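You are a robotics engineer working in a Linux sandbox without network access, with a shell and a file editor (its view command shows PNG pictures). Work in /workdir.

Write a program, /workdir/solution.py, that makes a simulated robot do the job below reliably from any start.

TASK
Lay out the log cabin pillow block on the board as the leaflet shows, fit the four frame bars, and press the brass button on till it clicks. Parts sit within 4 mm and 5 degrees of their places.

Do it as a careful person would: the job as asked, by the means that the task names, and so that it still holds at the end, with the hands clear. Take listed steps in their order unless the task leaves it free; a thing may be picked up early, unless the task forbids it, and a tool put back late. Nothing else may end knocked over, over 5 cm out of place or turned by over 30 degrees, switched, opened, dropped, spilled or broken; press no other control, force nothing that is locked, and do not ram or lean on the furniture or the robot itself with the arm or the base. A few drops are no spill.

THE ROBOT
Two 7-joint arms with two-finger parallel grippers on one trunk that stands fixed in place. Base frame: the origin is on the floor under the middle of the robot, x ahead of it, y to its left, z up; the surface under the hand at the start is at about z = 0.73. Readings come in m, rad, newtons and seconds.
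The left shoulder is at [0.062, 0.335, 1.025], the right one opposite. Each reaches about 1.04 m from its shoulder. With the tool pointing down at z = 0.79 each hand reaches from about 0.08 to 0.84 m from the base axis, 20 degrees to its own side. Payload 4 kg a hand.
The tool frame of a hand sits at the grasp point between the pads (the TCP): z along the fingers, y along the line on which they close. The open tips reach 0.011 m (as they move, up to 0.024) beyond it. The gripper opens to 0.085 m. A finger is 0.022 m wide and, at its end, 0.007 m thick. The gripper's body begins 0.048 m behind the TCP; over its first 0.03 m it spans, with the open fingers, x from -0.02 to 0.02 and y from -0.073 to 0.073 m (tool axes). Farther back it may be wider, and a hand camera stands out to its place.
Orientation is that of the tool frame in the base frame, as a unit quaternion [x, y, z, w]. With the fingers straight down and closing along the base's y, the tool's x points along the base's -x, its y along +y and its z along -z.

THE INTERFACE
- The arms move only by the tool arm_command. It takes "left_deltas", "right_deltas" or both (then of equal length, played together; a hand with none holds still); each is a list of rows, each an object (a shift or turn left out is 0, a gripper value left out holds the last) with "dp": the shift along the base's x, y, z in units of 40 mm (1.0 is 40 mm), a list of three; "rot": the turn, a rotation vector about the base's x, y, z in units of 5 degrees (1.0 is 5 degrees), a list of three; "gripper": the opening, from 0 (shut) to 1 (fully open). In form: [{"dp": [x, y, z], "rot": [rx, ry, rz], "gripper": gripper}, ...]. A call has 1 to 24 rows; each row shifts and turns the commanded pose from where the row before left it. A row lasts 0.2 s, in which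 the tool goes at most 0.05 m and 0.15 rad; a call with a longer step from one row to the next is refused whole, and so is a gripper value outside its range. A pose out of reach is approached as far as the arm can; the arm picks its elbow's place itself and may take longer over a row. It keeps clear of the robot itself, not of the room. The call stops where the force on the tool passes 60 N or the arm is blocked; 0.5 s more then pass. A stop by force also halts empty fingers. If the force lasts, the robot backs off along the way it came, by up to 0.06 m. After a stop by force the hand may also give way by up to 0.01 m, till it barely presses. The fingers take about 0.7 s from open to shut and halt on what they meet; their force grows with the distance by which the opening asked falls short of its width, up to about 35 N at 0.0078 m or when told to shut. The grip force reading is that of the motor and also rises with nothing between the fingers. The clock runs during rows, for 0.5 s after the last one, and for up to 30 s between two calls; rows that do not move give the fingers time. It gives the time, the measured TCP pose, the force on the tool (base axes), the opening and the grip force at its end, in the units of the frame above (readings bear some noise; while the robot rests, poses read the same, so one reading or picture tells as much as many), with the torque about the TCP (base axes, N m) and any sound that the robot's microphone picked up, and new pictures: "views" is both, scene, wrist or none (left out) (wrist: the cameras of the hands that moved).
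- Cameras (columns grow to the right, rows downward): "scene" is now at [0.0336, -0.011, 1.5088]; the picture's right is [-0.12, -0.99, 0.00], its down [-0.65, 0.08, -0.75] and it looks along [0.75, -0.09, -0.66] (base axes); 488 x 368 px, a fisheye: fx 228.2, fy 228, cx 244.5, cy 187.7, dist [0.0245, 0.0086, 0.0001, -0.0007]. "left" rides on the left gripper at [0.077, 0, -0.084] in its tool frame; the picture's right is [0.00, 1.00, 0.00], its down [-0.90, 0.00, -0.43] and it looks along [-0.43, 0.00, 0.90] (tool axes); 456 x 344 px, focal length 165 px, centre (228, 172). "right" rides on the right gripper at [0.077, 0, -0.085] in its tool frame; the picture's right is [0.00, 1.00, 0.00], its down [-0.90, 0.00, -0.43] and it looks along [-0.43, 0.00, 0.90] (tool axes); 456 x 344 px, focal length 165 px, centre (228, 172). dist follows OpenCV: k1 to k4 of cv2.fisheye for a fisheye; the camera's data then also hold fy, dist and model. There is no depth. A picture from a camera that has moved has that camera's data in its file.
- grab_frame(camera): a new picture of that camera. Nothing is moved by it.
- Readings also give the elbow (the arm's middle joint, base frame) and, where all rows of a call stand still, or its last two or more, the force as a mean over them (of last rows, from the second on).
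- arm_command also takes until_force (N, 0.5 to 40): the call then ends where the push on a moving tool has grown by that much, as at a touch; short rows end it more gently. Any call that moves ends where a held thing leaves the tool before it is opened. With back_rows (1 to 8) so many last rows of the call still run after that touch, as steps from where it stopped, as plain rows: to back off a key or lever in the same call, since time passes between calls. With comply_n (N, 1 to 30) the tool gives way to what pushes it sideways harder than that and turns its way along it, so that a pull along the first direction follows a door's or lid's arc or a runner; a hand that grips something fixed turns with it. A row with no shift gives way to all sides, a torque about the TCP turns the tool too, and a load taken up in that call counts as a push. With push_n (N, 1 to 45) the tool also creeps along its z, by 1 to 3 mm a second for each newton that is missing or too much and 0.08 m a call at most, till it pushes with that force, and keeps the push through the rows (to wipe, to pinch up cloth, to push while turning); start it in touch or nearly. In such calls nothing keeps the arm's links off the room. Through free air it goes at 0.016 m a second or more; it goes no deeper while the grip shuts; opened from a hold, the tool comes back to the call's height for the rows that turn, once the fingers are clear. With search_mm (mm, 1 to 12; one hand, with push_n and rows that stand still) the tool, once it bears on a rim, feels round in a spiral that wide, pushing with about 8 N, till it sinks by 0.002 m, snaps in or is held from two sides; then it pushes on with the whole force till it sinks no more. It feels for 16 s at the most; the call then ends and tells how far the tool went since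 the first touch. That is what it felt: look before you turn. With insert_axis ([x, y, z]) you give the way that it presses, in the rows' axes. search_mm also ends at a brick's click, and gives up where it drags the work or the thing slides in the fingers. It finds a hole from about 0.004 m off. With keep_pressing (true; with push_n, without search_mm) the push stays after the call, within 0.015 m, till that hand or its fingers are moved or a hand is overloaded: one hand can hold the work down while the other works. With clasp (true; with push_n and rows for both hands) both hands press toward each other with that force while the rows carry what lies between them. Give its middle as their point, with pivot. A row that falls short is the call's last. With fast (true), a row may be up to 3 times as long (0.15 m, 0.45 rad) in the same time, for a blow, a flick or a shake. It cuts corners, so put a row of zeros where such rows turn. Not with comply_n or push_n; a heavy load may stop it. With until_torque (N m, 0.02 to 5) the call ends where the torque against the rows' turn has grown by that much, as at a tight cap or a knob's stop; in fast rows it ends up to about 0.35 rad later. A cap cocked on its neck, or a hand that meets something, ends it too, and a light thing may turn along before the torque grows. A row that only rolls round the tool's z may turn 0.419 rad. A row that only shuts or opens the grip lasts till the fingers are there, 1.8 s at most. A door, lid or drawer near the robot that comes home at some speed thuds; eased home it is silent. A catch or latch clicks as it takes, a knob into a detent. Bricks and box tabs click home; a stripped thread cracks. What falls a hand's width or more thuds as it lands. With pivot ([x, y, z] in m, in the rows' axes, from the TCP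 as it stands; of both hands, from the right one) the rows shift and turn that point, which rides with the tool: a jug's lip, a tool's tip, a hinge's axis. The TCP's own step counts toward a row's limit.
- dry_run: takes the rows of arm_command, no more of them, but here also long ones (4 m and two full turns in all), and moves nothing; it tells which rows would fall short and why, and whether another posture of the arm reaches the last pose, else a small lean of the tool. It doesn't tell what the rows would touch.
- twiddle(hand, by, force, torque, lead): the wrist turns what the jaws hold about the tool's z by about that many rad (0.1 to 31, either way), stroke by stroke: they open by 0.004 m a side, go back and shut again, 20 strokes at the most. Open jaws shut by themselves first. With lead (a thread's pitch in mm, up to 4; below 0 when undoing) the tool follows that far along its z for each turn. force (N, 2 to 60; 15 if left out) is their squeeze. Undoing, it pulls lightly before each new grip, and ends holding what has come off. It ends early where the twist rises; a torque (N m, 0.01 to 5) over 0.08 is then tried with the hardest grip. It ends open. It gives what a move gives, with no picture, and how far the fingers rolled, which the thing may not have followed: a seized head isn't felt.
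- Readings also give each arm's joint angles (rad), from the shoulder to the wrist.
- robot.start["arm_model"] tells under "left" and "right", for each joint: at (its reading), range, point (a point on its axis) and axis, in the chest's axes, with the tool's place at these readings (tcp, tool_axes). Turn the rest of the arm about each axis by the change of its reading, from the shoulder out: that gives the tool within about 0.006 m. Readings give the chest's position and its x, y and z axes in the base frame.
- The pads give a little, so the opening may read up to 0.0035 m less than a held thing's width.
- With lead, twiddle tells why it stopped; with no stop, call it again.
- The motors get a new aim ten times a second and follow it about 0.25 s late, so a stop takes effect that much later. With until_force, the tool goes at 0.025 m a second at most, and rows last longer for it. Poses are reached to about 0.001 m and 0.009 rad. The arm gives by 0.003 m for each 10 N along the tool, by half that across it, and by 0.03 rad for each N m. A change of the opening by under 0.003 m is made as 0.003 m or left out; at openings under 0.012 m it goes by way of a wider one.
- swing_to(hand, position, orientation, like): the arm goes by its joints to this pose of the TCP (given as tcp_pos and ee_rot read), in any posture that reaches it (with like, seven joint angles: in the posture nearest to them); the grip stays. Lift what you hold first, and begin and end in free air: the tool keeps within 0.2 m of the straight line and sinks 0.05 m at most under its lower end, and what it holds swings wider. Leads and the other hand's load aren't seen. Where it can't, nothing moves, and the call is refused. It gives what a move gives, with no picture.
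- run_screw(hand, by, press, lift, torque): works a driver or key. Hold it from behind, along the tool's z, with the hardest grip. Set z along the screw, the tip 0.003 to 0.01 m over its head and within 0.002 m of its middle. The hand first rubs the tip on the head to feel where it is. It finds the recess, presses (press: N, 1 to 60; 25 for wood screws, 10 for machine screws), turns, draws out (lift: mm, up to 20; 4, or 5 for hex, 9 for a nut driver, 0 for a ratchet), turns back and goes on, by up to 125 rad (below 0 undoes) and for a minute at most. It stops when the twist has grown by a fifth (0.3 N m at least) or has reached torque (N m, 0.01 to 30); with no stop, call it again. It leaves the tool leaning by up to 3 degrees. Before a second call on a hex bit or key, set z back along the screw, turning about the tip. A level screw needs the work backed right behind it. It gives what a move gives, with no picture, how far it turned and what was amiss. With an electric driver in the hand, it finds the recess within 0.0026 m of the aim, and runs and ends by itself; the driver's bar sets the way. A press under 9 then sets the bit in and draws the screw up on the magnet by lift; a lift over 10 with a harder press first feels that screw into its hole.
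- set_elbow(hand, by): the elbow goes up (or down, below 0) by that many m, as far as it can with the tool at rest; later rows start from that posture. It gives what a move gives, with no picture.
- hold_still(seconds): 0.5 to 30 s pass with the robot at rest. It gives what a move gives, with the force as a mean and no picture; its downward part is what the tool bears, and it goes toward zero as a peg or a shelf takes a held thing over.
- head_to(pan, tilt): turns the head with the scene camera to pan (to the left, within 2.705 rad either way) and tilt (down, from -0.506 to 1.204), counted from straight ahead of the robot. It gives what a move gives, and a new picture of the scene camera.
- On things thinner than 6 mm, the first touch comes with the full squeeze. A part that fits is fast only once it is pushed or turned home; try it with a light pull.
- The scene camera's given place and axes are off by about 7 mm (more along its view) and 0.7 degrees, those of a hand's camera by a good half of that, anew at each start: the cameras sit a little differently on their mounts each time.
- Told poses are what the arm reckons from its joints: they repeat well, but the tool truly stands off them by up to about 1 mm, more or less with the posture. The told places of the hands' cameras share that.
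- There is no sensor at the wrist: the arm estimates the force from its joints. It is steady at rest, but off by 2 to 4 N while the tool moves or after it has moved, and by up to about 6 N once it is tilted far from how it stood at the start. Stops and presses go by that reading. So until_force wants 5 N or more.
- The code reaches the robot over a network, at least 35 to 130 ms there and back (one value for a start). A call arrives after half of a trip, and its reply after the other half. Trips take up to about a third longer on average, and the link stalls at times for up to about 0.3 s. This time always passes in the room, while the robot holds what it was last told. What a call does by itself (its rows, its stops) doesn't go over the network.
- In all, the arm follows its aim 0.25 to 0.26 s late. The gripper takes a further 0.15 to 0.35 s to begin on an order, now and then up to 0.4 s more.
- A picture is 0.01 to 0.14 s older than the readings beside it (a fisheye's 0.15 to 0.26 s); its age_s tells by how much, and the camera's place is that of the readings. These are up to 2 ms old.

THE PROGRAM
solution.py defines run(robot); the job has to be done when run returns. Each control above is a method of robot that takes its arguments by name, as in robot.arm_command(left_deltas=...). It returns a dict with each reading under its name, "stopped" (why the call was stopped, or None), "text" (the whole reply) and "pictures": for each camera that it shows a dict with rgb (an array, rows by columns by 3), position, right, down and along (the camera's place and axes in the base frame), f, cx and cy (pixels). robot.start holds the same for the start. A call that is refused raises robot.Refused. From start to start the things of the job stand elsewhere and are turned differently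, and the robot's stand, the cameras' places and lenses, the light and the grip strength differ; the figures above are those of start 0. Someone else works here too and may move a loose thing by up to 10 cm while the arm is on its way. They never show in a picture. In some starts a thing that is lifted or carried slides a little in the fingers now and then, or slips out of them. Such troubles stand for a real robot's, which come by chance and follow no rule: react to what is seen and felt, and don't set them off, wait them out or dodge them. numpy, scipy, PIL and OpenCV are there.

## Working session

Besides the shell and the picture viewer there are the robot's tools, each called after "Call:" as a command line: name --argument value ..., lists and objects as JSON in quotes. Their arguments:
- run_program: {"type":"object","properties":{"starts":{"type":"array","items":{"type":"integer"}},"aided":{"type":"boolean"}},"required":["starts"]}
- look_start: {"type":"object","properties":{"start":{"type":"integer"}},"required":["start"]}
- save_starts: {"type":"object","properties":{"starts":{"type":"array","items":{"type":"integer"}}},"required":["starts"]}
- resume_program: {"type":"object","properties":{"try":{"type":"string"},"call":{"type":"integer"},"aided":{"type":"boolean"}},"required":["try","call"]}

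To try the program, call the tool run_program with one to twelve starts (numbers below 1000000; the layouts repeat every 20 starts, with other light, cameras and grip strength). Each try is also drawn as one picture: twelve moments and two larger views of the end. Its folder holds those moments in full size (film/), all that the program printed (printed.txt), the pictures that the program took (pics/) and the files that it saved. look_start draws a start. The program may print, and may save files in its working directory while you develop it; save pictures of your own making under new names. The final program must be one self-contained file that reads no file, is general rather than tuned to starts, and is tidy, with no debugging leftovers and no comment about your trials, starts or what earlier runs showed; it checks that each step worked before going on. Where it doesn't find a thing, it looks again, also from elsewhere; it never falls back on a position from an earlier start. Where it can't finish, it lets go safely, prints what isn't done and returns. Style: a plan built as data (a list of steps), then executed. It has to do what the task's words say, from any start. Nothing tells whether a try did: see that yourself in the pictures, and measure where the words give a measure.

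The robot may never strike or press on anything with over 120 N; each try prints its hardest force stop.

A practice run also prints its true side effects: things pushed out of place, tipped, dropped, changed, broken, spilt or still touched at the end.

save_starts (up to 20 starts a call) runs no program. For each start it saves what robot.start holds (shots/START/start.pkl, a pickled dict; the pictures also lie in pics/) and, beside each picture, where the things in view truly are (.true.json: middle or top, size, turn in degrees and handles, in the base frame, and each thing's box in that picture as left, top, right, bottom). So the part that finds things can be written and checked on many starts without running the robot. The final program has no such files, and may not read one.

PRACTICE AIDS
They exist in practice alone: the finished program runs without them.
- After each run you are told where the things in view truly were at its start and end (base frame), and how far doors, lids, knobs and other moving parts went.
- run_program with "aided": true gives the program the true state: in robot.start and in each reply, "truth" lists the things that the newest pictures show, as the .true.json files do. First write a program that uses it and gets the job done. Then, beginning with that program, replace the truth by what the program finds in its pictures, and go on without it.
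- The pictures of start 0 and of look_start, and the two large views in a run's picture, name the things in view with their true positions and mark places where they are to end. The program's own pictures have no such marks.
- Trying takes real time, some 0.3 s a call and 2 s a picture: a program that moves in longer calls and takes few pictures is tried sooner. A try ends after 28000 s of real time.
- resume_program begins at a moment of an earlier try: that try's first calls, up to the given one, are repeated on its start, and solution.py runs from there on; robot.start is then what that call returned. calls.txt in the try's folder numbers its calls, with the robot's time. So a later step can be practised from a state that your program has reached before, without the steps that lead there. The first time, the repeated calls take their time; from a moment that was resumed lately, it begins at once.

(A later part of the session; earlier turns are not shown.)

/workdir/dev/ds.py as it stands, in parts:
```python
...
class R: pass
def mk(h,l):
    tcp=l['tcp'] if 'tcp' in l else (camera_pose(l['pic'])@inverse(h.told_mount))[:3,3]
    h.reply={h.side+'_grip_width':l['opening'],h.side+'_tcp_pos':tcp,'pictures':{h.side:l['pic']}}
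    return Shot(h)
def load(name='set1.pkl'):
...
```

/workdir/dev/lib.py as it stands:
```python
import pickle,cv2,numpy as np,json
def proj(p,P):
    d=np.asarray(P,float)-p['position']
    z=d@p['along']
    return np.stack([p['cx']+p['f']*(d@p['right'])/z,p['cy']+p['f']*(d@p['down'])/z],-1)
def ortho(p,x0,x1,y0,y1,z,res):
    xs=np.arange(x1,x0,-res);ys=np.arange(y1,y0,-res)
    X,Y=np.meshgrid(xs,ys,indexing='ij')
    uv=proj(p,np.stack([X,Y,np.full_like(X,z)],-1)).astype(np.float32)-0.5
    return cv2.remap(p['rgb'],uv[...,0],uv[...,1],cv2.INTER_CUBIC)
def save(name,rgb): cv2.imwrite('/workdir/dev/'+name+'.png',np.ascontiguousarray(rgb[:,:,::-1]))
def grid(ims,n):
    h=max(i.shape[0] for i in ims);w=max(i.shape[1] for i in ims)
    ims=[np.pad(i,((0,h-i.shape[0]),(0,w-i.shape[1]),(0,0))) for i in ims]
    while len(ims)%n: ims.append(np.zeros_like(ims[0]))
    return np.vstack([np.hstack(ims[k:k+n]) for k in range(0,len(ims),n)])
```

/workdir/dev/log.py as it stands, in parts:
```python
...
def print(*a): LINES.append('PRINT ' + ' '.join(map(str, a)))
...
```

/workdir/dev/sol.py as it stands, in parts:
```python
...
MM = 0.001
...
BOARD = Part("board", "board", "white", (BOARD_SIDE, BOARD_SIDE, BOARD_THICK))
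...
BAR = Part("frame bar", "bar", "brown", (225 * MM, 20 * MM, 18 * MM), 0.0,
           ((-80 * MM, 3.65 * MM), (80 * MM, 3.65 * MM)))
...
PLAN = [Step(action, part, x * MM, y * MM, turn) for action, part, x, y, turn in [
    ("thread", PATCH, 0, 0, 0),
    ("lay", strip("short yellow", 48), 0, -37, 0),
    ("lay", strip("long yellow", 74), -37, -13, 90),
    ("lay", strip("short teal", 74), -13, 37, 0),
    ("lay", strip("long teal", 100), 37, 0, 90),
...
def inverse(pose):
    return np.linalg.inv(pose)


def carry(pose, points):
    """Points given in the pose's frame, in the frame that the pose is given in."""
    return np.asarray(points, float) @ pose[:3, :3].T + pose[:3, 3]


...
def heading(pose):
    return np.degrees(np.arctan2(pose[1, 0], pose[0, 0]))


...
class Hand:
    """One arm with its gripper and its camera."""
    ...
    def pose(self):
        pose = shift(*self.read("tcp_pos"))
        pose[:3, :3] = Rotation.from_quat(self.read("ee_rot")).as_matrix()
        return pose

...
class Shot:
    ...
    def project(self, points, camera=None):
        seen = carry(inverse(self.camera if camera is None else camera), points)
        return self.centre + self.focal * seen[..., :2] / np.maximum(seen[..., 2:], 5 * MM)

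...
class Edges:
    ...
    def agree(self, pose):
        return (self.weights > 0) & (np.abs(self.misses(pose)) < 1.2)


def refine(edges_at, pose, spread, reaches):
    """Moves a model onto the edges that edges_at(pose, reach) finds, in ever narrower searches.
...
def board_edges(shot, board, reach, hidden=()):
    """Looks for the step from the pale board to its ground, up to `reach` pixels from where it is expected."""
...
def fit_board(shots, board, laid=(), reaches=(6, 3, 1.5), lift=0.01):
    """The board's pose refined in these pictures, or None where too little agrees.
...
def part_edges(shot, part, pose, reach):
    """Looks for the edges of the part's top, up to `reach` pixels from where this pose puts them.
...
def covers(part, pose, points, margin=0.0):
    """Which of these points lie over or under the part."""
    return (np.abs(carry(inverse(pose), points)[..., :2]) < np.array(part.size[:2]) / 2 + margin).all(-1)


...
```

```bash
cd /workdir/runs; grep -E "^ 0 " 014_start2/notes.txt | grep -E "board|held|low|shut|crowd" | cut -c1-150 | head -24; echo; grep -E "^15 " 014_start3/notes.txt | grep -E "board|held|low|shut|crowd" | cut -c1-150 | head -22; echo;  grep -E "TROUBLE|moved" 014_start[45]/notes.txt | cut -c1-150; cd ..; cat src/[0-8]*.py > dev/sol.py; cd dev; python3 -c "
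import pickle
D=pickle.load(open('../runs/014_start2/data.pkl','rb'))
print(D['log'][2]['truth'][:2])"
```

```text
 0 r t76 c26 crowd 0.00 [0.0, -0.0, 19.0] [-180.0, -0.0, -0.0] (([1., 1., 1., 1.]), 0.89) #1
 0 r t83 c30 shut   [0.7, -0.3, -1.0] [0.0, -0.0, -0.5] ('None', [0.7, 1.5, 1.0], 0.0476)
 0 r t87 c32 board  [-0.1, 0.0, 0.0] [0.0, -0.0, -0.0] ((1.0), (65.0)) #2
 0 r t87 c32 held   [-1.0, -0.1, -1.2] [-0.0, -0.2, -0.0] (([0.9, 1. ]), 0.87) #2
 0 r t92 c37 low    [-0.7, 0.2, 19.7] [-0.1, 0.1, -0.1] ('stopped in row 8 (righ', [0.5, 1.1, 0.7], 0.0476)
 0 r t107 c45 crowd 0.00 [0.0, -0.0, 19.0] [-180.0, -0.0, -0.0] (([1. , 1. , 1. , 0.7]), 0.9) #4
 0 r t112 c48 shut   [0.1, 0.5, -1.0] [0.0, 0.1, 0.1] ('None', [0.2, 0.9, 1.1], 0.0476)
 0 r t115 c50 board  [-0.0, -0.2, 0.0] [0.0, -0.0, 0.0] ((1.0), (65.0)) #5
 0 r t115 c50 held   [-2.0, 0.0, -2.1] [0.0, 0.9, 0.0] (([1., 1.]), 0.87) #5
 0 r t120 c55 low    [0.4, -0.0, 21.2] [-0.2, 0.0, -0.1] ('stopped in row 7 (righ', [0.3, 2.1, 0.8], 0.0476)
 0 r t135 c63 crowd 0.00 [0.0, -0.0, 19.0] [-180.0, -0.0, -0.0] (([1., 1., 1., 1.]), 0.89) #7
 0 r t139 c66 shut   [-0.4, -0.5, 0.2] [-0.3, -0.1, 0.0] ('None', [0.3, 0.8, 0.9], 0.0476)
 0 r t143 c68 board  [0.2, 0.2, 0.0] [-0.0, -0.0, -0.0] ((1.0), (24.0)) #8
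 0 r t143 c68 held   [-2.1, -0.1, -2.5] [0.0, 0.8, 0.0] (([1., 1.]), 0.88) #8
 0 r t148 c73 low    [-0.5, -0.3, 20.7] [0.0, -0.0, 0.1] ('stopped in row 7 (righ', [0.3, 1.4, 1.8], 0.0476)
 0 r t162 c81 crowd 0.00 [0.0, -0.0, 19.0] [-180.0, -0.0, -0.0] (([1. , 1. , 1. , 0.9]), 0.89) #10
 0 r t167 c84 shut   [0.3, -0.4, -0.5] [-0.1, -0.1, 0.2] ('None', [0.9, 1.3, 1.1], 0.0476)
 0 r t170 c86 board  [-0.2, -0.2, 0.0] [-0.0, -0.0, 0.0] ((1.0), (57.0)) #11
 0 r t170 c86 held   [-1.8, -0.1, -1.6] [-0.0, 0.7, -0.1] (([0.9, 1. ]), 0.87) #11
 0 r t177 c91 low    [-0.4, -0.5, -0.6] [-0.3, 0.0, 0.3] ('None', [1.7, 0.7, 1.5], 0.0476)
 0 r t184 c95 board  [0.9, 0.1, 0.0] [0.0, 0.0, -0.0] ((1.0), (121.0)) #13

15 l t562 c255 crowd 0.00 [0.0, -0.0, 24.9] [-180.0, -0.0, -0.0] (([1., 1., 1., 1.]), 0.99) #81
15 l t565 c258 shut   [0.3, -0.3, -0.7] [0.0, -0.2, -0.0] ('None', [1.6, 2.4, 2.1], 0.02)
15 l t570 c260 board  [0.3, -0.1, 0.0] [-0.0, -0.0, -1.0] ((0.73), (249.0)) #82
15 l t570 c260 held   [0.5, -0.0, 1.7] [0.0, -0.2, -0.1] (([1. , 0.6, 1. ]), 0.77) #82
15 l t573 c263 low    [0.1, -0.0, 6.3] [-0.2, 0.1, -0.2] ('stopped in row 5 (left', [1.5, 1.5, 0.5], 0.02)
15 l t590 c271 crowd 0.00 [0.0, -0.0, 24.9] [-180.0, -0.0, -0.0] (([1., 1., 1., 1.]), 0.99) #84
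15 l t594 c274 shut   [-0.6, 0.2, -0.5] [-0.2, -0.1, 0.1] ('None', [1.3, 2.6, 0.9], 0.02)
15 l t598 c276 board  [-1.0, -0.4, 0.0] [-0.0, -0.0, -0.4] ((0.56), (198.0)) #85
15 l t598 c276 held   [0.6, -0.1, 0.6] [0.0, 0.7, 0.0] (([1. , 0.8, 1. ]), 0.77) #85
15 l t602 c279 low    [-0.3, 0.0, 5.7] [-0.2, 0.3, -0.1] ('stopped in row 6 (left', [1.3, 1.7, 2.4], 0.02)
15 l t618 c287 crowd 0.00 [0.0, -0.0, 24.9] [-180.0, -0.0, -0.0] (([1., 1., 1., 1.]), 0.99) #87
15 l t622 c290 shut   [-0.9, 0.5, 0.1] [-0.1, -0.1, 0.1] ('None', [3.0, 1.6, 0.5], 0.02)
15 l t626 c292 board  [-0.4, -0.2, 0.0] [-0.0, -0.0, -0.7] ((0.44), (145.0)) #88
15 l t626 c292 held   [0.4, -0.0, 1.6] [-0.0, 0.6, 0.0] (([1., 1., 1.]), 0.77) #88
15 l t632 c298 low    [0.4, 0.5, 5.3] [-0.1, 0.2, -0.2] ('stopped in row 5 (left', [0.3, 1.4, -0.3], 0.02)
15 l t648 c306 crowd 0.00 [0.0, -0.0, 24.9] [-180.0, -0.0, -0.0] (([1., 1., 1., 1.]), 0.99) #90
15 l t652 c309 shut   [-0.8, 0.3, 0.1] [-0.1, -0.1, -0.1] ('None', [1.1, 1.9, 0.6], 0.02)
15 l t656 c311 board  None ((0.42), (133.0)) #91
15 l t671 c318 board  [1.1, 0.5, 0.0] [0.0, 0.0, 2.0] ((0.93), (880.0)) #92
15 l t671 c318 TROUBLE the board has been moved None ((0.93), (880.0)) #92
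15 l t678 c321 crowd 0.00 [0.0, -0.0, 24.9] [-180.0, -0.0, -0.0] (([1., 1., 1., 1.]), 0.99) #94
15 l t682 c324 shut   [-1.0, -0.0, -0.5] [-0.3, -0.2, 0.1] ('None', [0.0, 1.4, 0.2], 0.02)

014_start4/notes.txt: 0 r t97 c37 TROUBLE the patch doesn't go onto the post None ('stopped in row 7 (righ', [0.8, 0.8, -2.3], 0.0476)
014_start4/notes.txt: 0 r t123 c52 TROUBLE the patch doesn't go onto the post None ('stopped in row 7 (righ', [-3.1, 0.8, 1.9], 0.0476)
014_start4/notes.txt:15 r t686 c314 TROUBLE the bar doesn't go onto its dowels None ('stopped in row 6 (righ', [1.0, 1.0, -1.9], 0.0201)
014_start4/notes.txt:15 r t714 c331 TROUBLE the bar doesn't go onto its dowels None ('stopped in row 5 (righ', [0.1, 0.4, 0.0], 0.0201)
014_start4/notes.txt:PRINT frame bar: the board has been moved
014_start4/notes.txt:15 r t753 c351 TROUBLE the board has been moved None ((0.9), (817.0)) #96
014_start4/notes.txt:15 r t773 c363 TROUBLE the bar doesn't go onto its dowels None ('stopped in row 4 (righ', [0.1, 1.1, -0.9], 0.0201)
014_start4/notes.txt:15 r t804 c382 TROUBLE the bar doesn't go onto its dowels None ('stopped in row 5 (righ', [-0.5, 1.1, 0.1], 0.0201)
014_start4/notes.txt:PRINT frame bar: the board has been moved
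014_start4/notes.txt:15 r t842 c402 TROUBLE the board has been moved None ((0.88), (797.0)) #106
014_start4/notes.txt:15 r t864 c416 TROUBLE the bar doesn't go onto its dowels None ('stopped in row 4 (righ', [0.5, -0.1, -0.1], 0.0201)
014_start4/notes.txt:15 r t894 c433 TROUBLE the bar doesn't go onto its dowels None ('stopped in row 5 (righ', [-1.5, 0.5, -0.5], 0.0201)
014_start4/notes.txt:PRINT frame bar: the board has been moved
014_start4/notes.txt:15 r t933 c453 TROUBLE the board has been moved None ((0.9), (824.0)) #116
014_start5/notes.txt:16 r t672 c309 TROUBLE the bar doesn't go onto its dowels None ('stopped in row 6 (righ', [-1.0, -0.4, 0.4], 0.02)
[{'name': 'patchwork board', 'centre': [0.546, 0.06, 0.748], 'size': [0.256, 0.256, 0.036], 'yaw': -92.0, 'tilt': 0, 'foot_top_z': [0.73, 0.765]}, {'name': 'middle patch', 'centre': [0.546, 0.06, 0.785], 'size': [0.048, 0.048, 0.016], 'yaw': -92.0, 'tilt': 0, 'foot_top_z': [0.777, 0.793]}]
```

```bash
cd /workdir/dev; cat >> ds.py <<'E'
def run_log(d):
    D=pickle.load(open(f'/workdir/runs/{d}/data.pkl','rb'));r=R();r.start=D['start'];out=[]
    for l in D['log']:
        h=Hand(r,l['side']);h.mount=l['mount'];h.white=l['white'];h.board=l['board']
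        s=mk(h,l);s.l=l;s.tag=l['tag'];s.k=l['k'];s.part=PLAN[s.k].part;s.pose=l['pose'];s.truth=l.get('truth');s.held=l['held']
        s.laid=[(PLAN[k].part,p) for k,p in l['laid'].items()];out.append(s)
    return out
def show_edges(s,edges,pose,k=2.6):
    im=cv2.resize(s.rgb.astype(np.uint8),None,fx=k,fy=k,interpolation=cv2.INTER_CUBIC)
    for e in edges:
        m=s.project(carry(pose,e.points))
        for a,b,f,g in zip(m,e.pixels,e.weights>0,e.agree(pose)):
            cv2.circle(im,tuple(((a+.5)*k-.5).round().astype(int)),1,(255,0,255),-1)
            if f: cv2.circle(im,tuple(((b+.5)*k-.5).round().astype(int)),1,(0,255,0) if g else (255,0,0),-1)
    return im
def board_edge_list(s,pose,reach=3):
    edges=[board_edges(s,pose,reach)]
    for part,place in s.laid:
        edges.append(part_edges(s,part,pose@place,reach));edges[-1].points=carry(place,edges[-1].points)
    return edges
E
cat > t1.py <<'E'
from ds import *
S=run_log('014_start3')
s=S[82];b=S[92].hand.board
print(heading(s.hand.board),heading(b),heading(S[93].hand.board),[t for t in s.truth if 'board' in t['name']])
lib.save('t',show_edges(s,board_edge_list(s,s.hand.board),s.hand.board))
E
python3 t1.py
```

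```text
1.2204849322512812 -0.8636235414380099 1.1687644297637325 [{'name': 'patchwork board', 'centre': [0.424, 0.062, 0.748], 'size': [0.256, 0.256, 0.036], 'yaw': -89.0, 'tilt': 0, 'foot_top_z': [0.73, 0.765]}]
```

View /workdir/dev/t.png

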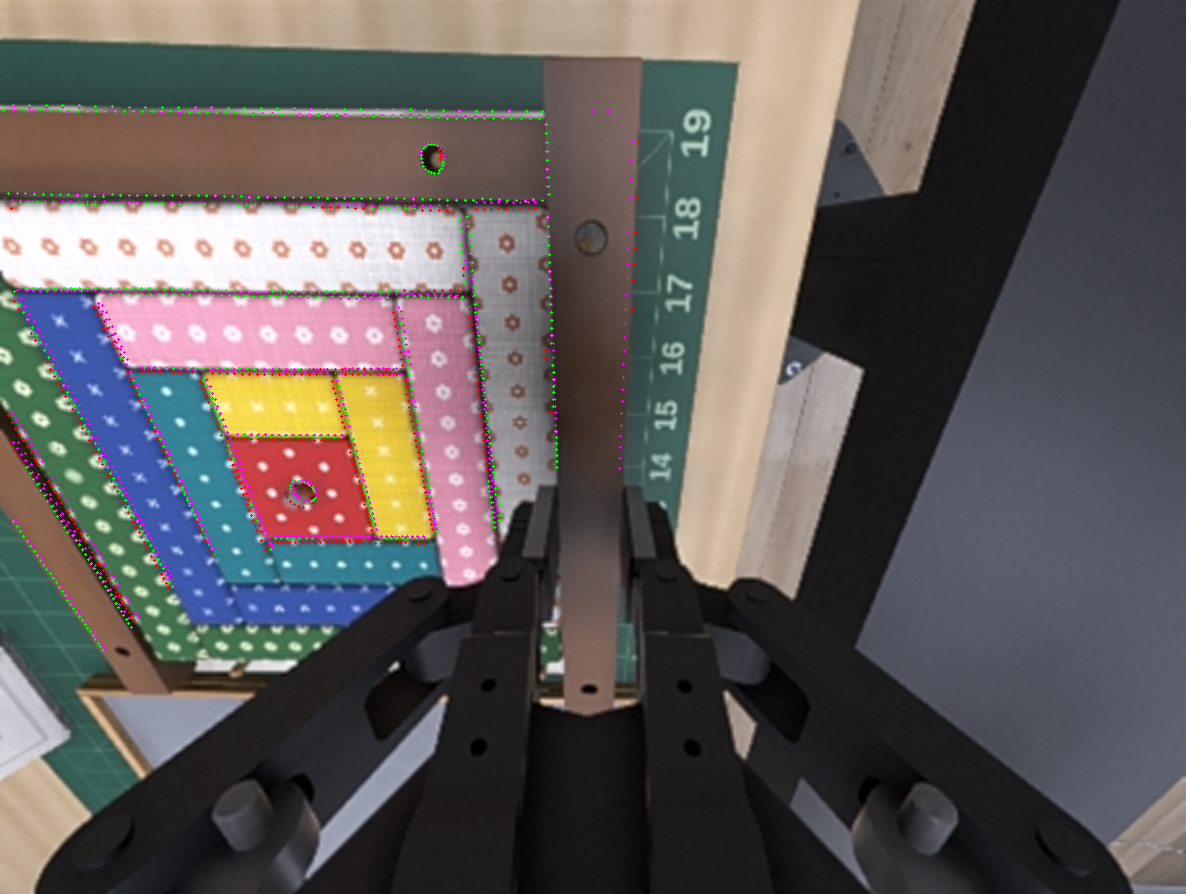

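```bash
cd /workdir/dev; cat > t2.py <<'E'
from ds import *
import sys
def mask(s):
    if s.held is None: return
    h=np.array(s.part.size)/2+2*MM
    c=s.project(carry(s.tool@s.held,list(product(*zip(-h,h)))))
    cv2.fillConvexPoly(s.clear,cv2.convexHull(c.round().astype(np.int32)),0)
S=run_log(sys.argv[1])
b0={}
for i,s in enumerate(S[:int(sys.argv[2])]):
    b=s.hand.board
    if not covers(BOARD,b,s.tool[:3,3],0.02): continue
    b0.setdefault(s.hand.side,b)
    if s.k not in (0,3,6,9,10,12,13,14,15,16): continue
    mask(s)
    out=[]
    for laid in ([],s.laid):
        try:
            fr=[(p,q) for p,q in s.laid if p is BAR]
            if not laid:
                framed=[round(np.arctan2(q[1,3],q[0,3])/(np.pi/2))%4 for p,q in fr]
                P,e=refine(lambda pose,reach:[board_edges(s,pose,reach,framed)],b,(30,30,.01,.01,.01,20),(6,3,1.5))
                st=np.bincount(e[0].group[e[0].agree(P)],minlength=4).tolist()
            else:
                P=fit_board([s],b,laid);st=[float(v) for v in s.stats]
            d=inverse(b0[s.hand.side])@P
            out.append(f"{d[0,3]*1000:5.1f} {d[1,3]*1000:5.1f} {heading(d):5.2f} {str(st):17s}")
        except Exception as ex: out.append(str(ex)[:30])
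    print(f"{i:3d} {s.k:2d} {s.hand.side[0]} {'held' if s.held is not None else s.tag:5s}",' | '.join(out))
E
python3 t2.py 014_start3 90
```

```text
  2  0 r held   -0.1  -0.1  0.06 [38, 48, 37, 15]  |  -0.1  -0.1  0.06 [38, 48, 37, 15] 
  3  0 r view   -0.2   0.0 -0.01 [39, 0, 39, 42]   |  -0.2   0.0 -0.01 [39, 0, 39, 42]  
  4  0 r loose  -0.2  -0.1  0.04 [36, 48, 36, 19]  |  -0.2  -0.1  0.04 [36, 48, 36, 19] 
 17  3 r held   -0.6   0.4 -0.09 [0, 36, 9, 32]    |  -0.5   0.4 -0.08 [0.87, 72.0]     
 18  3 r view   -0.3  -0.1  0.03 [0, 38, 48, 38]   |  -0.3  -0.1  0.03 [0.92, 150.0]    
 19  3 r loose  -1.0   0.2 -0.07 [0, 36, 13, 35]   |  -0.8   0.2 -0.07 [0.84, 83.0]     
 34  6 l held    0.9   5.0 -0.09 [27, 0, 30, 45]   |   0.9   5.0 -0.09 [0.75, 124.0]    
 35  6 l view    0.5   4.4 -0.07 [48, 30, 40, 0]   |   0.5   4.6 -0.07 [0.88, 227.0]    
 36  6 l loose   0.5   4.8 -0.06 [29, 0, 31, 47]   |   0.5   4.8 -0.06 [0.79, 143.0]    
 49  9 l held   -0.1   5.1 -0.06 [42, 24, 0, 12]   |  -0.1   5.0 -0.07 [0.79, 120.0]    
 50  9 l view    0.5   4.7 -0.08 [0, 48, 34, 39]   |   0.5   4.7 -0.09 [0.84, 342.0]    
 51  9 l loose   0.1   5.2 -0.04 [41, 27, 0, 26]   |   0.2   5.1 -0.05 [0.84, 224.0]    
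 54 10 l held    0.8   4.9 -0.10 [24, 0, 23, 40]   |   0.8   4.8 -0.11 [0.73, 182.0]    
 55 10 l view    0.5   4.8 -0.12 [46, 31, 34, 48]  |   0.5   4.8 -0.12 [0.86, 407.0]    
 56 10 l loose   0.6   4.9 -0.07 [25, 0, 23, 42]   |   0.6   4.9 -0.08 [0.8, 236.0]     
 64 12 l held   -0.0   4.5 -0.02 [23, 0, 23, 40]   |   0.0   4.5 -0.02 [0.72, 221.0]    
 65 12 l view    0.3   4.7 -0.02 [36, 31, 46, 48]  |   0.3   4.7 -0.02 [0.88, 498.0]    
 66 12 l loose   0.2   4.4 -0.03 [26, 0, 26, 41]   |   0.2   4.3 -0.03 [0.68, 235.0]    
 72 13 l held   -0.5   4.5  0.14 [0, 0, 22, 0]     |  -0.2   4.1  0.22 [0.65, 219.0]    
 73 13 l view    0.4   4.5 -0.05 [4, 22, 45, 48]   |   0.3   4.5 -0.04 [0.81, 509.0]    
 74 13 l loose  -0.1   4.4 -0.04 [9, 2, 25, 36]    |  -0.1   4.4 -0.03 [0.67, 280.0]    
 77 14 r held   -0.1   4.7 -0.12 [0, 15, 0, 0]     |   0.6   4.6 -0.09 [0.72, 230.0]    
 78 14 r view    0.3   4.7 -0.07 [0, 38, 29, 0]    |   0.1   4.8  0.02 [0.8, 519.0]     
 79 14 r loose   0.2   4.7 -0.04 [0, 17, 3, 10]    |   0.2   4.7 -0.01 [0.74, 305.0]    
 82 15 l held    0.4   4.8 -0.01 [0, 0, 0, 0]      |   1.5   4.6 -0.46 [0.85, 285.0]    
 85 15 l held    0.7   4.7 -1.00 [0, 0, 0, 0]      |   1.2   4.4 -0.53 [0.83, 277.0]    
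 88 15 l held   -0.3   4.3 -1.40 [0, 0, 0, 0]      |   1.6   4.3 -0.52 [0.82, 273.0]    
```

```bash
cd /workdir; cat > solution.py <<'E'
def run(robot):
    side = "right" if robot.start["right_grip_force"] > 10 else "left"
    def show(r):
        print(r["clock"], r[side+"_tcp_pos"], r[side+"_ee_rot"], r[side+"_ft_force"], r[side+"_grip_width"], r["stopped"], r.get("heard"), [l for l in r["text"].split("\n") if not l.startswith(("left", "right_", "chest", "head", "clock", "right j"))])
    show(robot.start)
    r = robot.arm_command(**{side+"_deltas": [{}]*3}, push_n=9, search_mm=4)
    show(r)
E
```

```text
(no output)
```

Call:
resume_program --try "014_start2" --call 37

```text
start 2: the program ran to its end; ended at 111 s after 1 calls; force stops 0; side effects: lc heart is still touched; picture: runs/015_start2/film.png
truly, at the start (base frame, m): patchwork board middle [0.546, 0.06, 0.748], turned -92.0 degrees; middle patch middle [0.419, -0.155, 0.745], turned -90.0 degrees; short calico strip middle [0.566, 0.247, 0.745], turned -90.0 degrees; long calico strip middle [0.41, 0.438, 0.745], turned -90.0 degrees; short calico strip middle [0.41, -0.27, 0.745], turned -90.0 degrees; long calico strip middle [0.566, -0.174, 0.745], turned -90.0 degrees; short calico strip middle [0.462, 0.274, 0.745], turned -90.0 degrees; long calico strip middle [0.462, 0.413, 0.745], turned -90.0 degrees; short calico strip middle [0.566, -0.313, 0.745], turned -90.0 degrees; long calico strip middle [0.462, -0.3, 0.745], turned -90.0 degrees; short calico strip middle [0.41, 0.3, 0.745], turned -90.0 degrees; long calico strip middle [0.566, 0.387, 0.745], turned -90.0 degrees; short calico strip middle [0.514, -0.28, 0.745], turned -90.0 degrees; long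 calico strip middle [0.514, 0.35, 0.745], turned -90.0 degrees; frame bar middle [0.618, 0.35, 0.746], turned -90.0 degrees; frame bar middle [0.739, -0.28, 0.739], turned -90.0 degrees
truly, at the end (base frame, m): patchwork board middle [0.548, 0.061, 0.748], turned -94.0 degrees; middle patch middle [0.548, 0.06, 0.75], turned -94.0 degrees; short calico strip middle [0.566, 0.247, 0.745], turned -90.0 degrees; long calico strip middle [0.41, 0.438, 0.745], turned -90.0 degrees; short calico strip middle [0.41, -0.27, 0.745], turned -90.0 degrees; long calico strip middle [0.566, -0.174, 0.745], turned -90.0 degrees; short calico strip middle [0.462, 0.274, 0.745], turned -90.0 degrees; long calico strip middle [0.462, 0.413, 0.745], turned -90.0 degrees; short calico strip middle [0.566, -0.313, 0.745], turned -90.0 degrees; long calico strip middle [0.462, -0.3, 0.745], turned -90.0 degrees; short calico strip middle [0.41, 0.3, 0.745], turned -90.0 degrees; long calico strip middle [0.566, 0.387, 0.745], turned -90.0 degrees; short calico strip middle [0.514, -0.28, 0.745], turned -90.0 degrees; long calico strip middle [0.514, 0.35, 0.745], turned -90.0 degrees; frame bar middle [0.618, 0.35, 0.746], turned -90.0 degrees; frame bar middle [0.739, -0.28, 0.739], turned -90.0 degrees
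92.2 [0.5475, 0.0606, 0.7917] [1.0, -0.022, -0.003, 0.001] [0.5, 1.1, 0.7] 0.0476 stopped in row 8 (right hand): the force on the tool changed by as much as was asked; the commanded pose now lies on the row's line, as far along as the tool got None ["stopped in row 8 (right hand): the force on the tool changed by as much as was asked; the commanded pose now lies on the row's line, as far along as the tool got"]
110.6 [0.5485, 0.0605, 0.769] [1.0, -0.031, 0.0, -0.002] [0.1, 3.1, 8.6] 0.0476 None None ['the right tool went since the first touch: [0.0006, -0.0005, -0.0012]']
```

```bash
cd /workdir; cat > solution.py <<'E'
def run(robot):
    side = "right" if robot.start["right_grip_force"] > 10 else "left"
    def show(r):
        print(r["clock"], r[side+"_tcp_pos"], r[side+"_ft_force"], r[side+"_moment"], r[side+"_grip_width"], str(r["stopped"])[:20], r.get("heard"))
    r = robot.start
    show(r)
    for k in range(3):
        n = int((r[side+"_tcp_pos"][2] - 0.771) / 0.002)
        if n < 1: break
        r = robot.arm_command(**{side+"_deltas": [{"dp": [0, 0, -0.05]}]*n}, until_force=12)
        show(r)
E
```

```text
(no output)
```

Call:
resume_program --try "014_start2" --call 37

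```text
start 2: the program ran to its end; ended at 95 s after 1 calls; force stops 0; side effects: lc heart is still touched; picture: runs/016_start2/film.png
truly, at the start (base frame, m): patchwork board middle [0.546, 0.06, 0.748], turned -92.0 degrees; middle patch middle [0.419, -0.155, 0.745], turned -90.0 degrees; short calico strip middle [0.566, 0.247, 0.745], turned -90.0 degrees; long calico strip middle [0.41, 0.438, 0.745], turned -90.0 degrees; short calico strip middle [0.41, -0.27, 0.745], turned -90.0 degrees; long calico strip middle [0.566, -0.174, 0.745], turned -90.0 degrees; short calico strip middle [0.462, 0.274, 0.745], turned -90.0 degrees; long calico strip middle [0.462, 0.413, 0.745], turned -90.0 degrees; short calico strip middle [0.566, -0.313, 0.745], turned -90.0 degrees; long calico strip middle [0.462, -0.3, 0.745], turned -90.0 degrees; short calico strip middle [0.41, 0.3, 0.745], turned -90.0 degrees; long calico strip middle [0.566, 0.387, 0.745], turned -90.0 degrees; short calico strip middle [0.514, -0.28, 0.745], turned -90.0 degrees; long calico strip middle [0.514, 0.35, 0.745], turned -90.0 degrees; frame bar middle [0.618, 0.35, 0.746], turned -90.0 degrees; frame bar middle [0.739, -0.28, 0.739], turned -90.0 degrees
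truly, at the end (base frame, m): patchwork board middle [0.546, 0.06, 0.748], turned -92.0 degrees; middle patch middle [0.547, 0.061, 0.752], turned -93.0 degrees; short calico strip middle [0.566, 0.247, 0.745], turned -90.0 degrees; long calico strip middle [0.41, 0.438, 0.745], turned -90.0 degrees; short calico strip middle [0.41, -0.27, 0.745], turned -90.0 degrees; long calico strip middle [0.566, -0.174, 0.745], turned -90.0 degrees; short calico strip middle [0.462, 0.274, 0.745], turned -90.0 degrees; long calico strip middle [0.462, 0.413, 0.745], turned -90.0 degrees; short calico strip middle [0.566, -0.313, 0.745], turned -90.0 degrees; long calico strip middle [0.462, -0.3, 0.745], turned -90.0 degrees; short calico strip middle [0.41, 0.3, 0.745], turned -90.0 degrees; long calico strip middle [0.566, 0.387, 0.745], turned -90.0 degrees; short calico strip middle [0.514, -0.28, 0.745], turned -90.0 degrees; long calico strip middle [0.514, 0.35, 0.745], turned -90.0 degrees; frame bar middle [0.618, 0.35, 0.746], turned -90.0 degrees; frame bar middle [0.739, -0.28, 0.739], turned -90.0 degrees
92.2 [0.5475, 0.0606, 0.7917] [0.5, 1.1, 0.7] [-0.15, 0.22, 0.14] 0.0476 stopped in row 8 (ri None
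94.8 [0.5475, 0.0607, 0.7721] [1.3, 1.7, 1.2] [-0.11, 0.15, 0.12] 0.0476 None None
```

```bash
cd /workdir/runs; grep -E "^11 " 014_start2/notes.txt | cut -c1-140 | head -12; grep -E "moved " 014_start[34]/notes.txt | grep -v TROUB | cut -c1-140; grep -h " seat " 014*/notes.txt | awk '{print $1,$6,$7,$8,$9,$10,$11}' | tr -d '[],' | awk '{printf "%s:%s,%s,%s/%s  ", $1,$2,$3,$4,$7} END{print ""}'; cd ../dev; cat > t1.py <<'E'
from ds import *
S=run_log('014_start2')
ims=[]
for i in (64,65,67,68):
    s=S[i];print(i,s.tag,[(t['centre'],t['yaw']) for t in s.truth if abs(t['size'][0]-.178)<.003 and t['centre'][1]<-0.1])
    P=S[64 if i<66 else 67].pose
    ims.append(show_edges(s,[part_edges(s,s.part,P,3)],P,1.4))
lib.save('t',lib.grid(ims,2))
E
python3 t1.py
```

```text
11 r t502 c237 view   [513.8, -278.9, 743.9] yaw 90.4 pitch -2.0 (([1. , 0.9, 1. , 0.9]), 0.92) #64
11 r t504 c238 loose  None (([0.5, 0.4, 1. , 0.2]), 0.92) #65
11 r t507 c239 view   None (([0. , 0.3, 1. , 0. ]), 0.0) #66
11 r t507 c239 moved  [457.8, -216.9, 745.1] yaw 90.0 pitch 0.0 (([0. , 0.3, 1. , 0. ]), 0.0) #66
11 r t509 c240 view   [458.9, -215.4, 733.2] yaw 90.1 pitch 0.3 (([0.3, 0.9, 1. , 1. ]), 0.93) #67
11 r t512 c241 loose  None (([0.2, 0.8, 0.5, 0.9]), 0.94) #68
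11 r t514 c242 view   [460.8, -204.8, 742.6] yaw 91.1 pitch -3.3 (([1. , 0.8, 1. , 0.9]), 0.93) #69
11 r t518 c243 loose  [461.2, -205.9, 745.4] yaw 90.4 pitch -0.5 (([1. , 0.8, 1. , 0.9]), 0.93) #70
11 r t518 c243 found  [461.3, -206.1, 745.1] yaw 90.3 pitch -0.0 (([0.6, 0.8, 1. , 0.6]), 0.93) #70
11 r t518 c243 crowd 0.00 [0.0, -0.0, 23.6] [-180.0, -0.0, -0.0] (([0.6, 0.8, 1. , 0.6]), 0.93) #70
11 r t522 c246 shut   [0.4, 0.8, -0.1] [0.1, 0.1, -0.1] ('None', [0.5, 1.7, 0.6], 0.0255)
11 r t527 c248 board  [-0.2, -0.2, -0.0] [0.0, 0.0, 0.0] ((0.75), (214.0)) #71
014_start3/notes.txt:13 l t490 c218 moved  [422.0, 332.1, 746.0] yaw 87.0 pitch 0.0 (([1., 0., 0., 0.]), 0.0) #69
0:0.4,-0.4,0.0/0.3  1:-0.2,-0.4,0.0/-0.3  2:-0.7,-0.3,0.0/-0.9  3:0.1,-1.2,-0.0/0.4  4:-0.1,-0.0,-0.0/-0.2  5:0.1,-0.0,-0.0/-0.3  6:0.9,-0.4,0.0/-0.2  7:-0.6,-0.1,0.0/0.1  8:0.3,0.7,-0.0/0.1  9:0.5,-0.1,0.0/-0.1  10:0.6,0.7,-0.0/-0.3  11:0.2,-0.7,-0.0/0.0  12:0.4,0.9,-0.0/-0.1  13:0.0,-0.1,0.0/-0.1  14:0.1,-1.2,0.0/-0.0  15:-0.6,0.1,-0.0/-0.3  16:-0.3,0.2,-0.0/-0.2  17:0.7,0.8,19.0/0.4  17:0.5,0.3,17.9/-1.3  0:0.2,0.1,0.0/-0.0  1:-0.3,-0.4,0.0/0.0  2:-0.1,-0.3,0.0/0.1  3:-0.2,0.1,-0.0/-0.1  4:-0.2,-0.3,-0.0/-0.3  5:1.0,1.1,-0.0/-0.6  5:1.1,-1.5,0.0/-0.7  6:0.9,-0.5,0.0/-0.8  7:0.1,0.4,0.0/0.2  8:-0.4,0.2,0.0/-0.1  9:-1.1,-0.5,0.0/-0.2  10:-0.2,0.3,0.0/0.2  11:0.9,-0.6,-0.0/-0.1  12:0.7,-0.8,-0.0/0.0  13:0.4,0.1,0.0/0.1  14:0.3,-0.1,-0.0/-0.3  0:0.6,-0.5,0.0/-0.3  1:0.8,0.9,-0.0/0.0  2:0.0,0.7,-0.0/0.3  3:0.1,0.8,-0.0/0.2  4:0.4,-0.8,0.0/-0.7  5:-0.6,0.3,-0.0/-0.0  6:0.4,0.2,-0.0/0.7  7:1.5,0.1,0.0/0.1  7:1.6,0.0,0.0/0.2  7:-0.7,-0.0,0.0/0.3  8:-1.4,0.0,0.0/0.2  8:-1.1,0.0,0.0/0.3  9:-0.8,0.5,0.0/0.3  10:-0.2,-0.3,0.0/-0.1  11:-0.9,-0.2,-0.0/0.2  12:0.5,0.4,-0.0/0.4  13:0.3,0.4,0.0/0.0  14:-0.4,0.1,-0.0/-0.4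  15:0.4,-0.3,0.0/0.2  16:-0.7,0.1,0.0/0.0  17:-0.2,-0.2,17.8/-13.8  17:-0.1,0.5,17.2/-14.0  0:0.2,0.1,0.0/-0.5  1:1.3,0.8,0.0/-0.0  1:-0.8,0.9,0.0/-0.1  2:0.8,0.5,0.0/-0.4  3:0.5,-0.3,-0.0/-0.9  4:1.4,-0.1,-0.0/-0.4  4:1.4,-0.0,-0.0/-0.2  4:0.9,0.0,-0.0/-0.4  5:0.3,1.0,-0.0/-0.4  5:0.8,-1.4,-0.0/-0.9  6:0.2,-0.4,-0.0/-0.4  7:0.4,0.8,-0.0/-0.3  8:0.1,0.5,-0.0/0.0  9:-0.0,0.1,0.0/-0.2  10:1.6,0.2,0.0/-0.4  10:0.4,0.1,0.0/-0.4  11:0.4,-0.1,-0.0/-0.5  12:0.0,0.8,-0.0/-0.1  13:-0.6,0.2,0.0/-0.0  14:0.4,0.3,-0.0/-0.3  15:0.8,0.2,-0.0/-0.4  16:-0.3,0.2,-0.0/-0.1  17:-0.2,0.4,18.1/0.4  17:-0.6,0.6,16.7/3.5  
64 view [([0.514, -0.28, 0.745], -90.0)]
65 loose [([0.461, -0.206, 0.745], -90.0)]
67 view [([0.461, -0.206, 0.745], -90.0)]
68 loose [([0.461, -0.206, 0.745], -90.0)]
```

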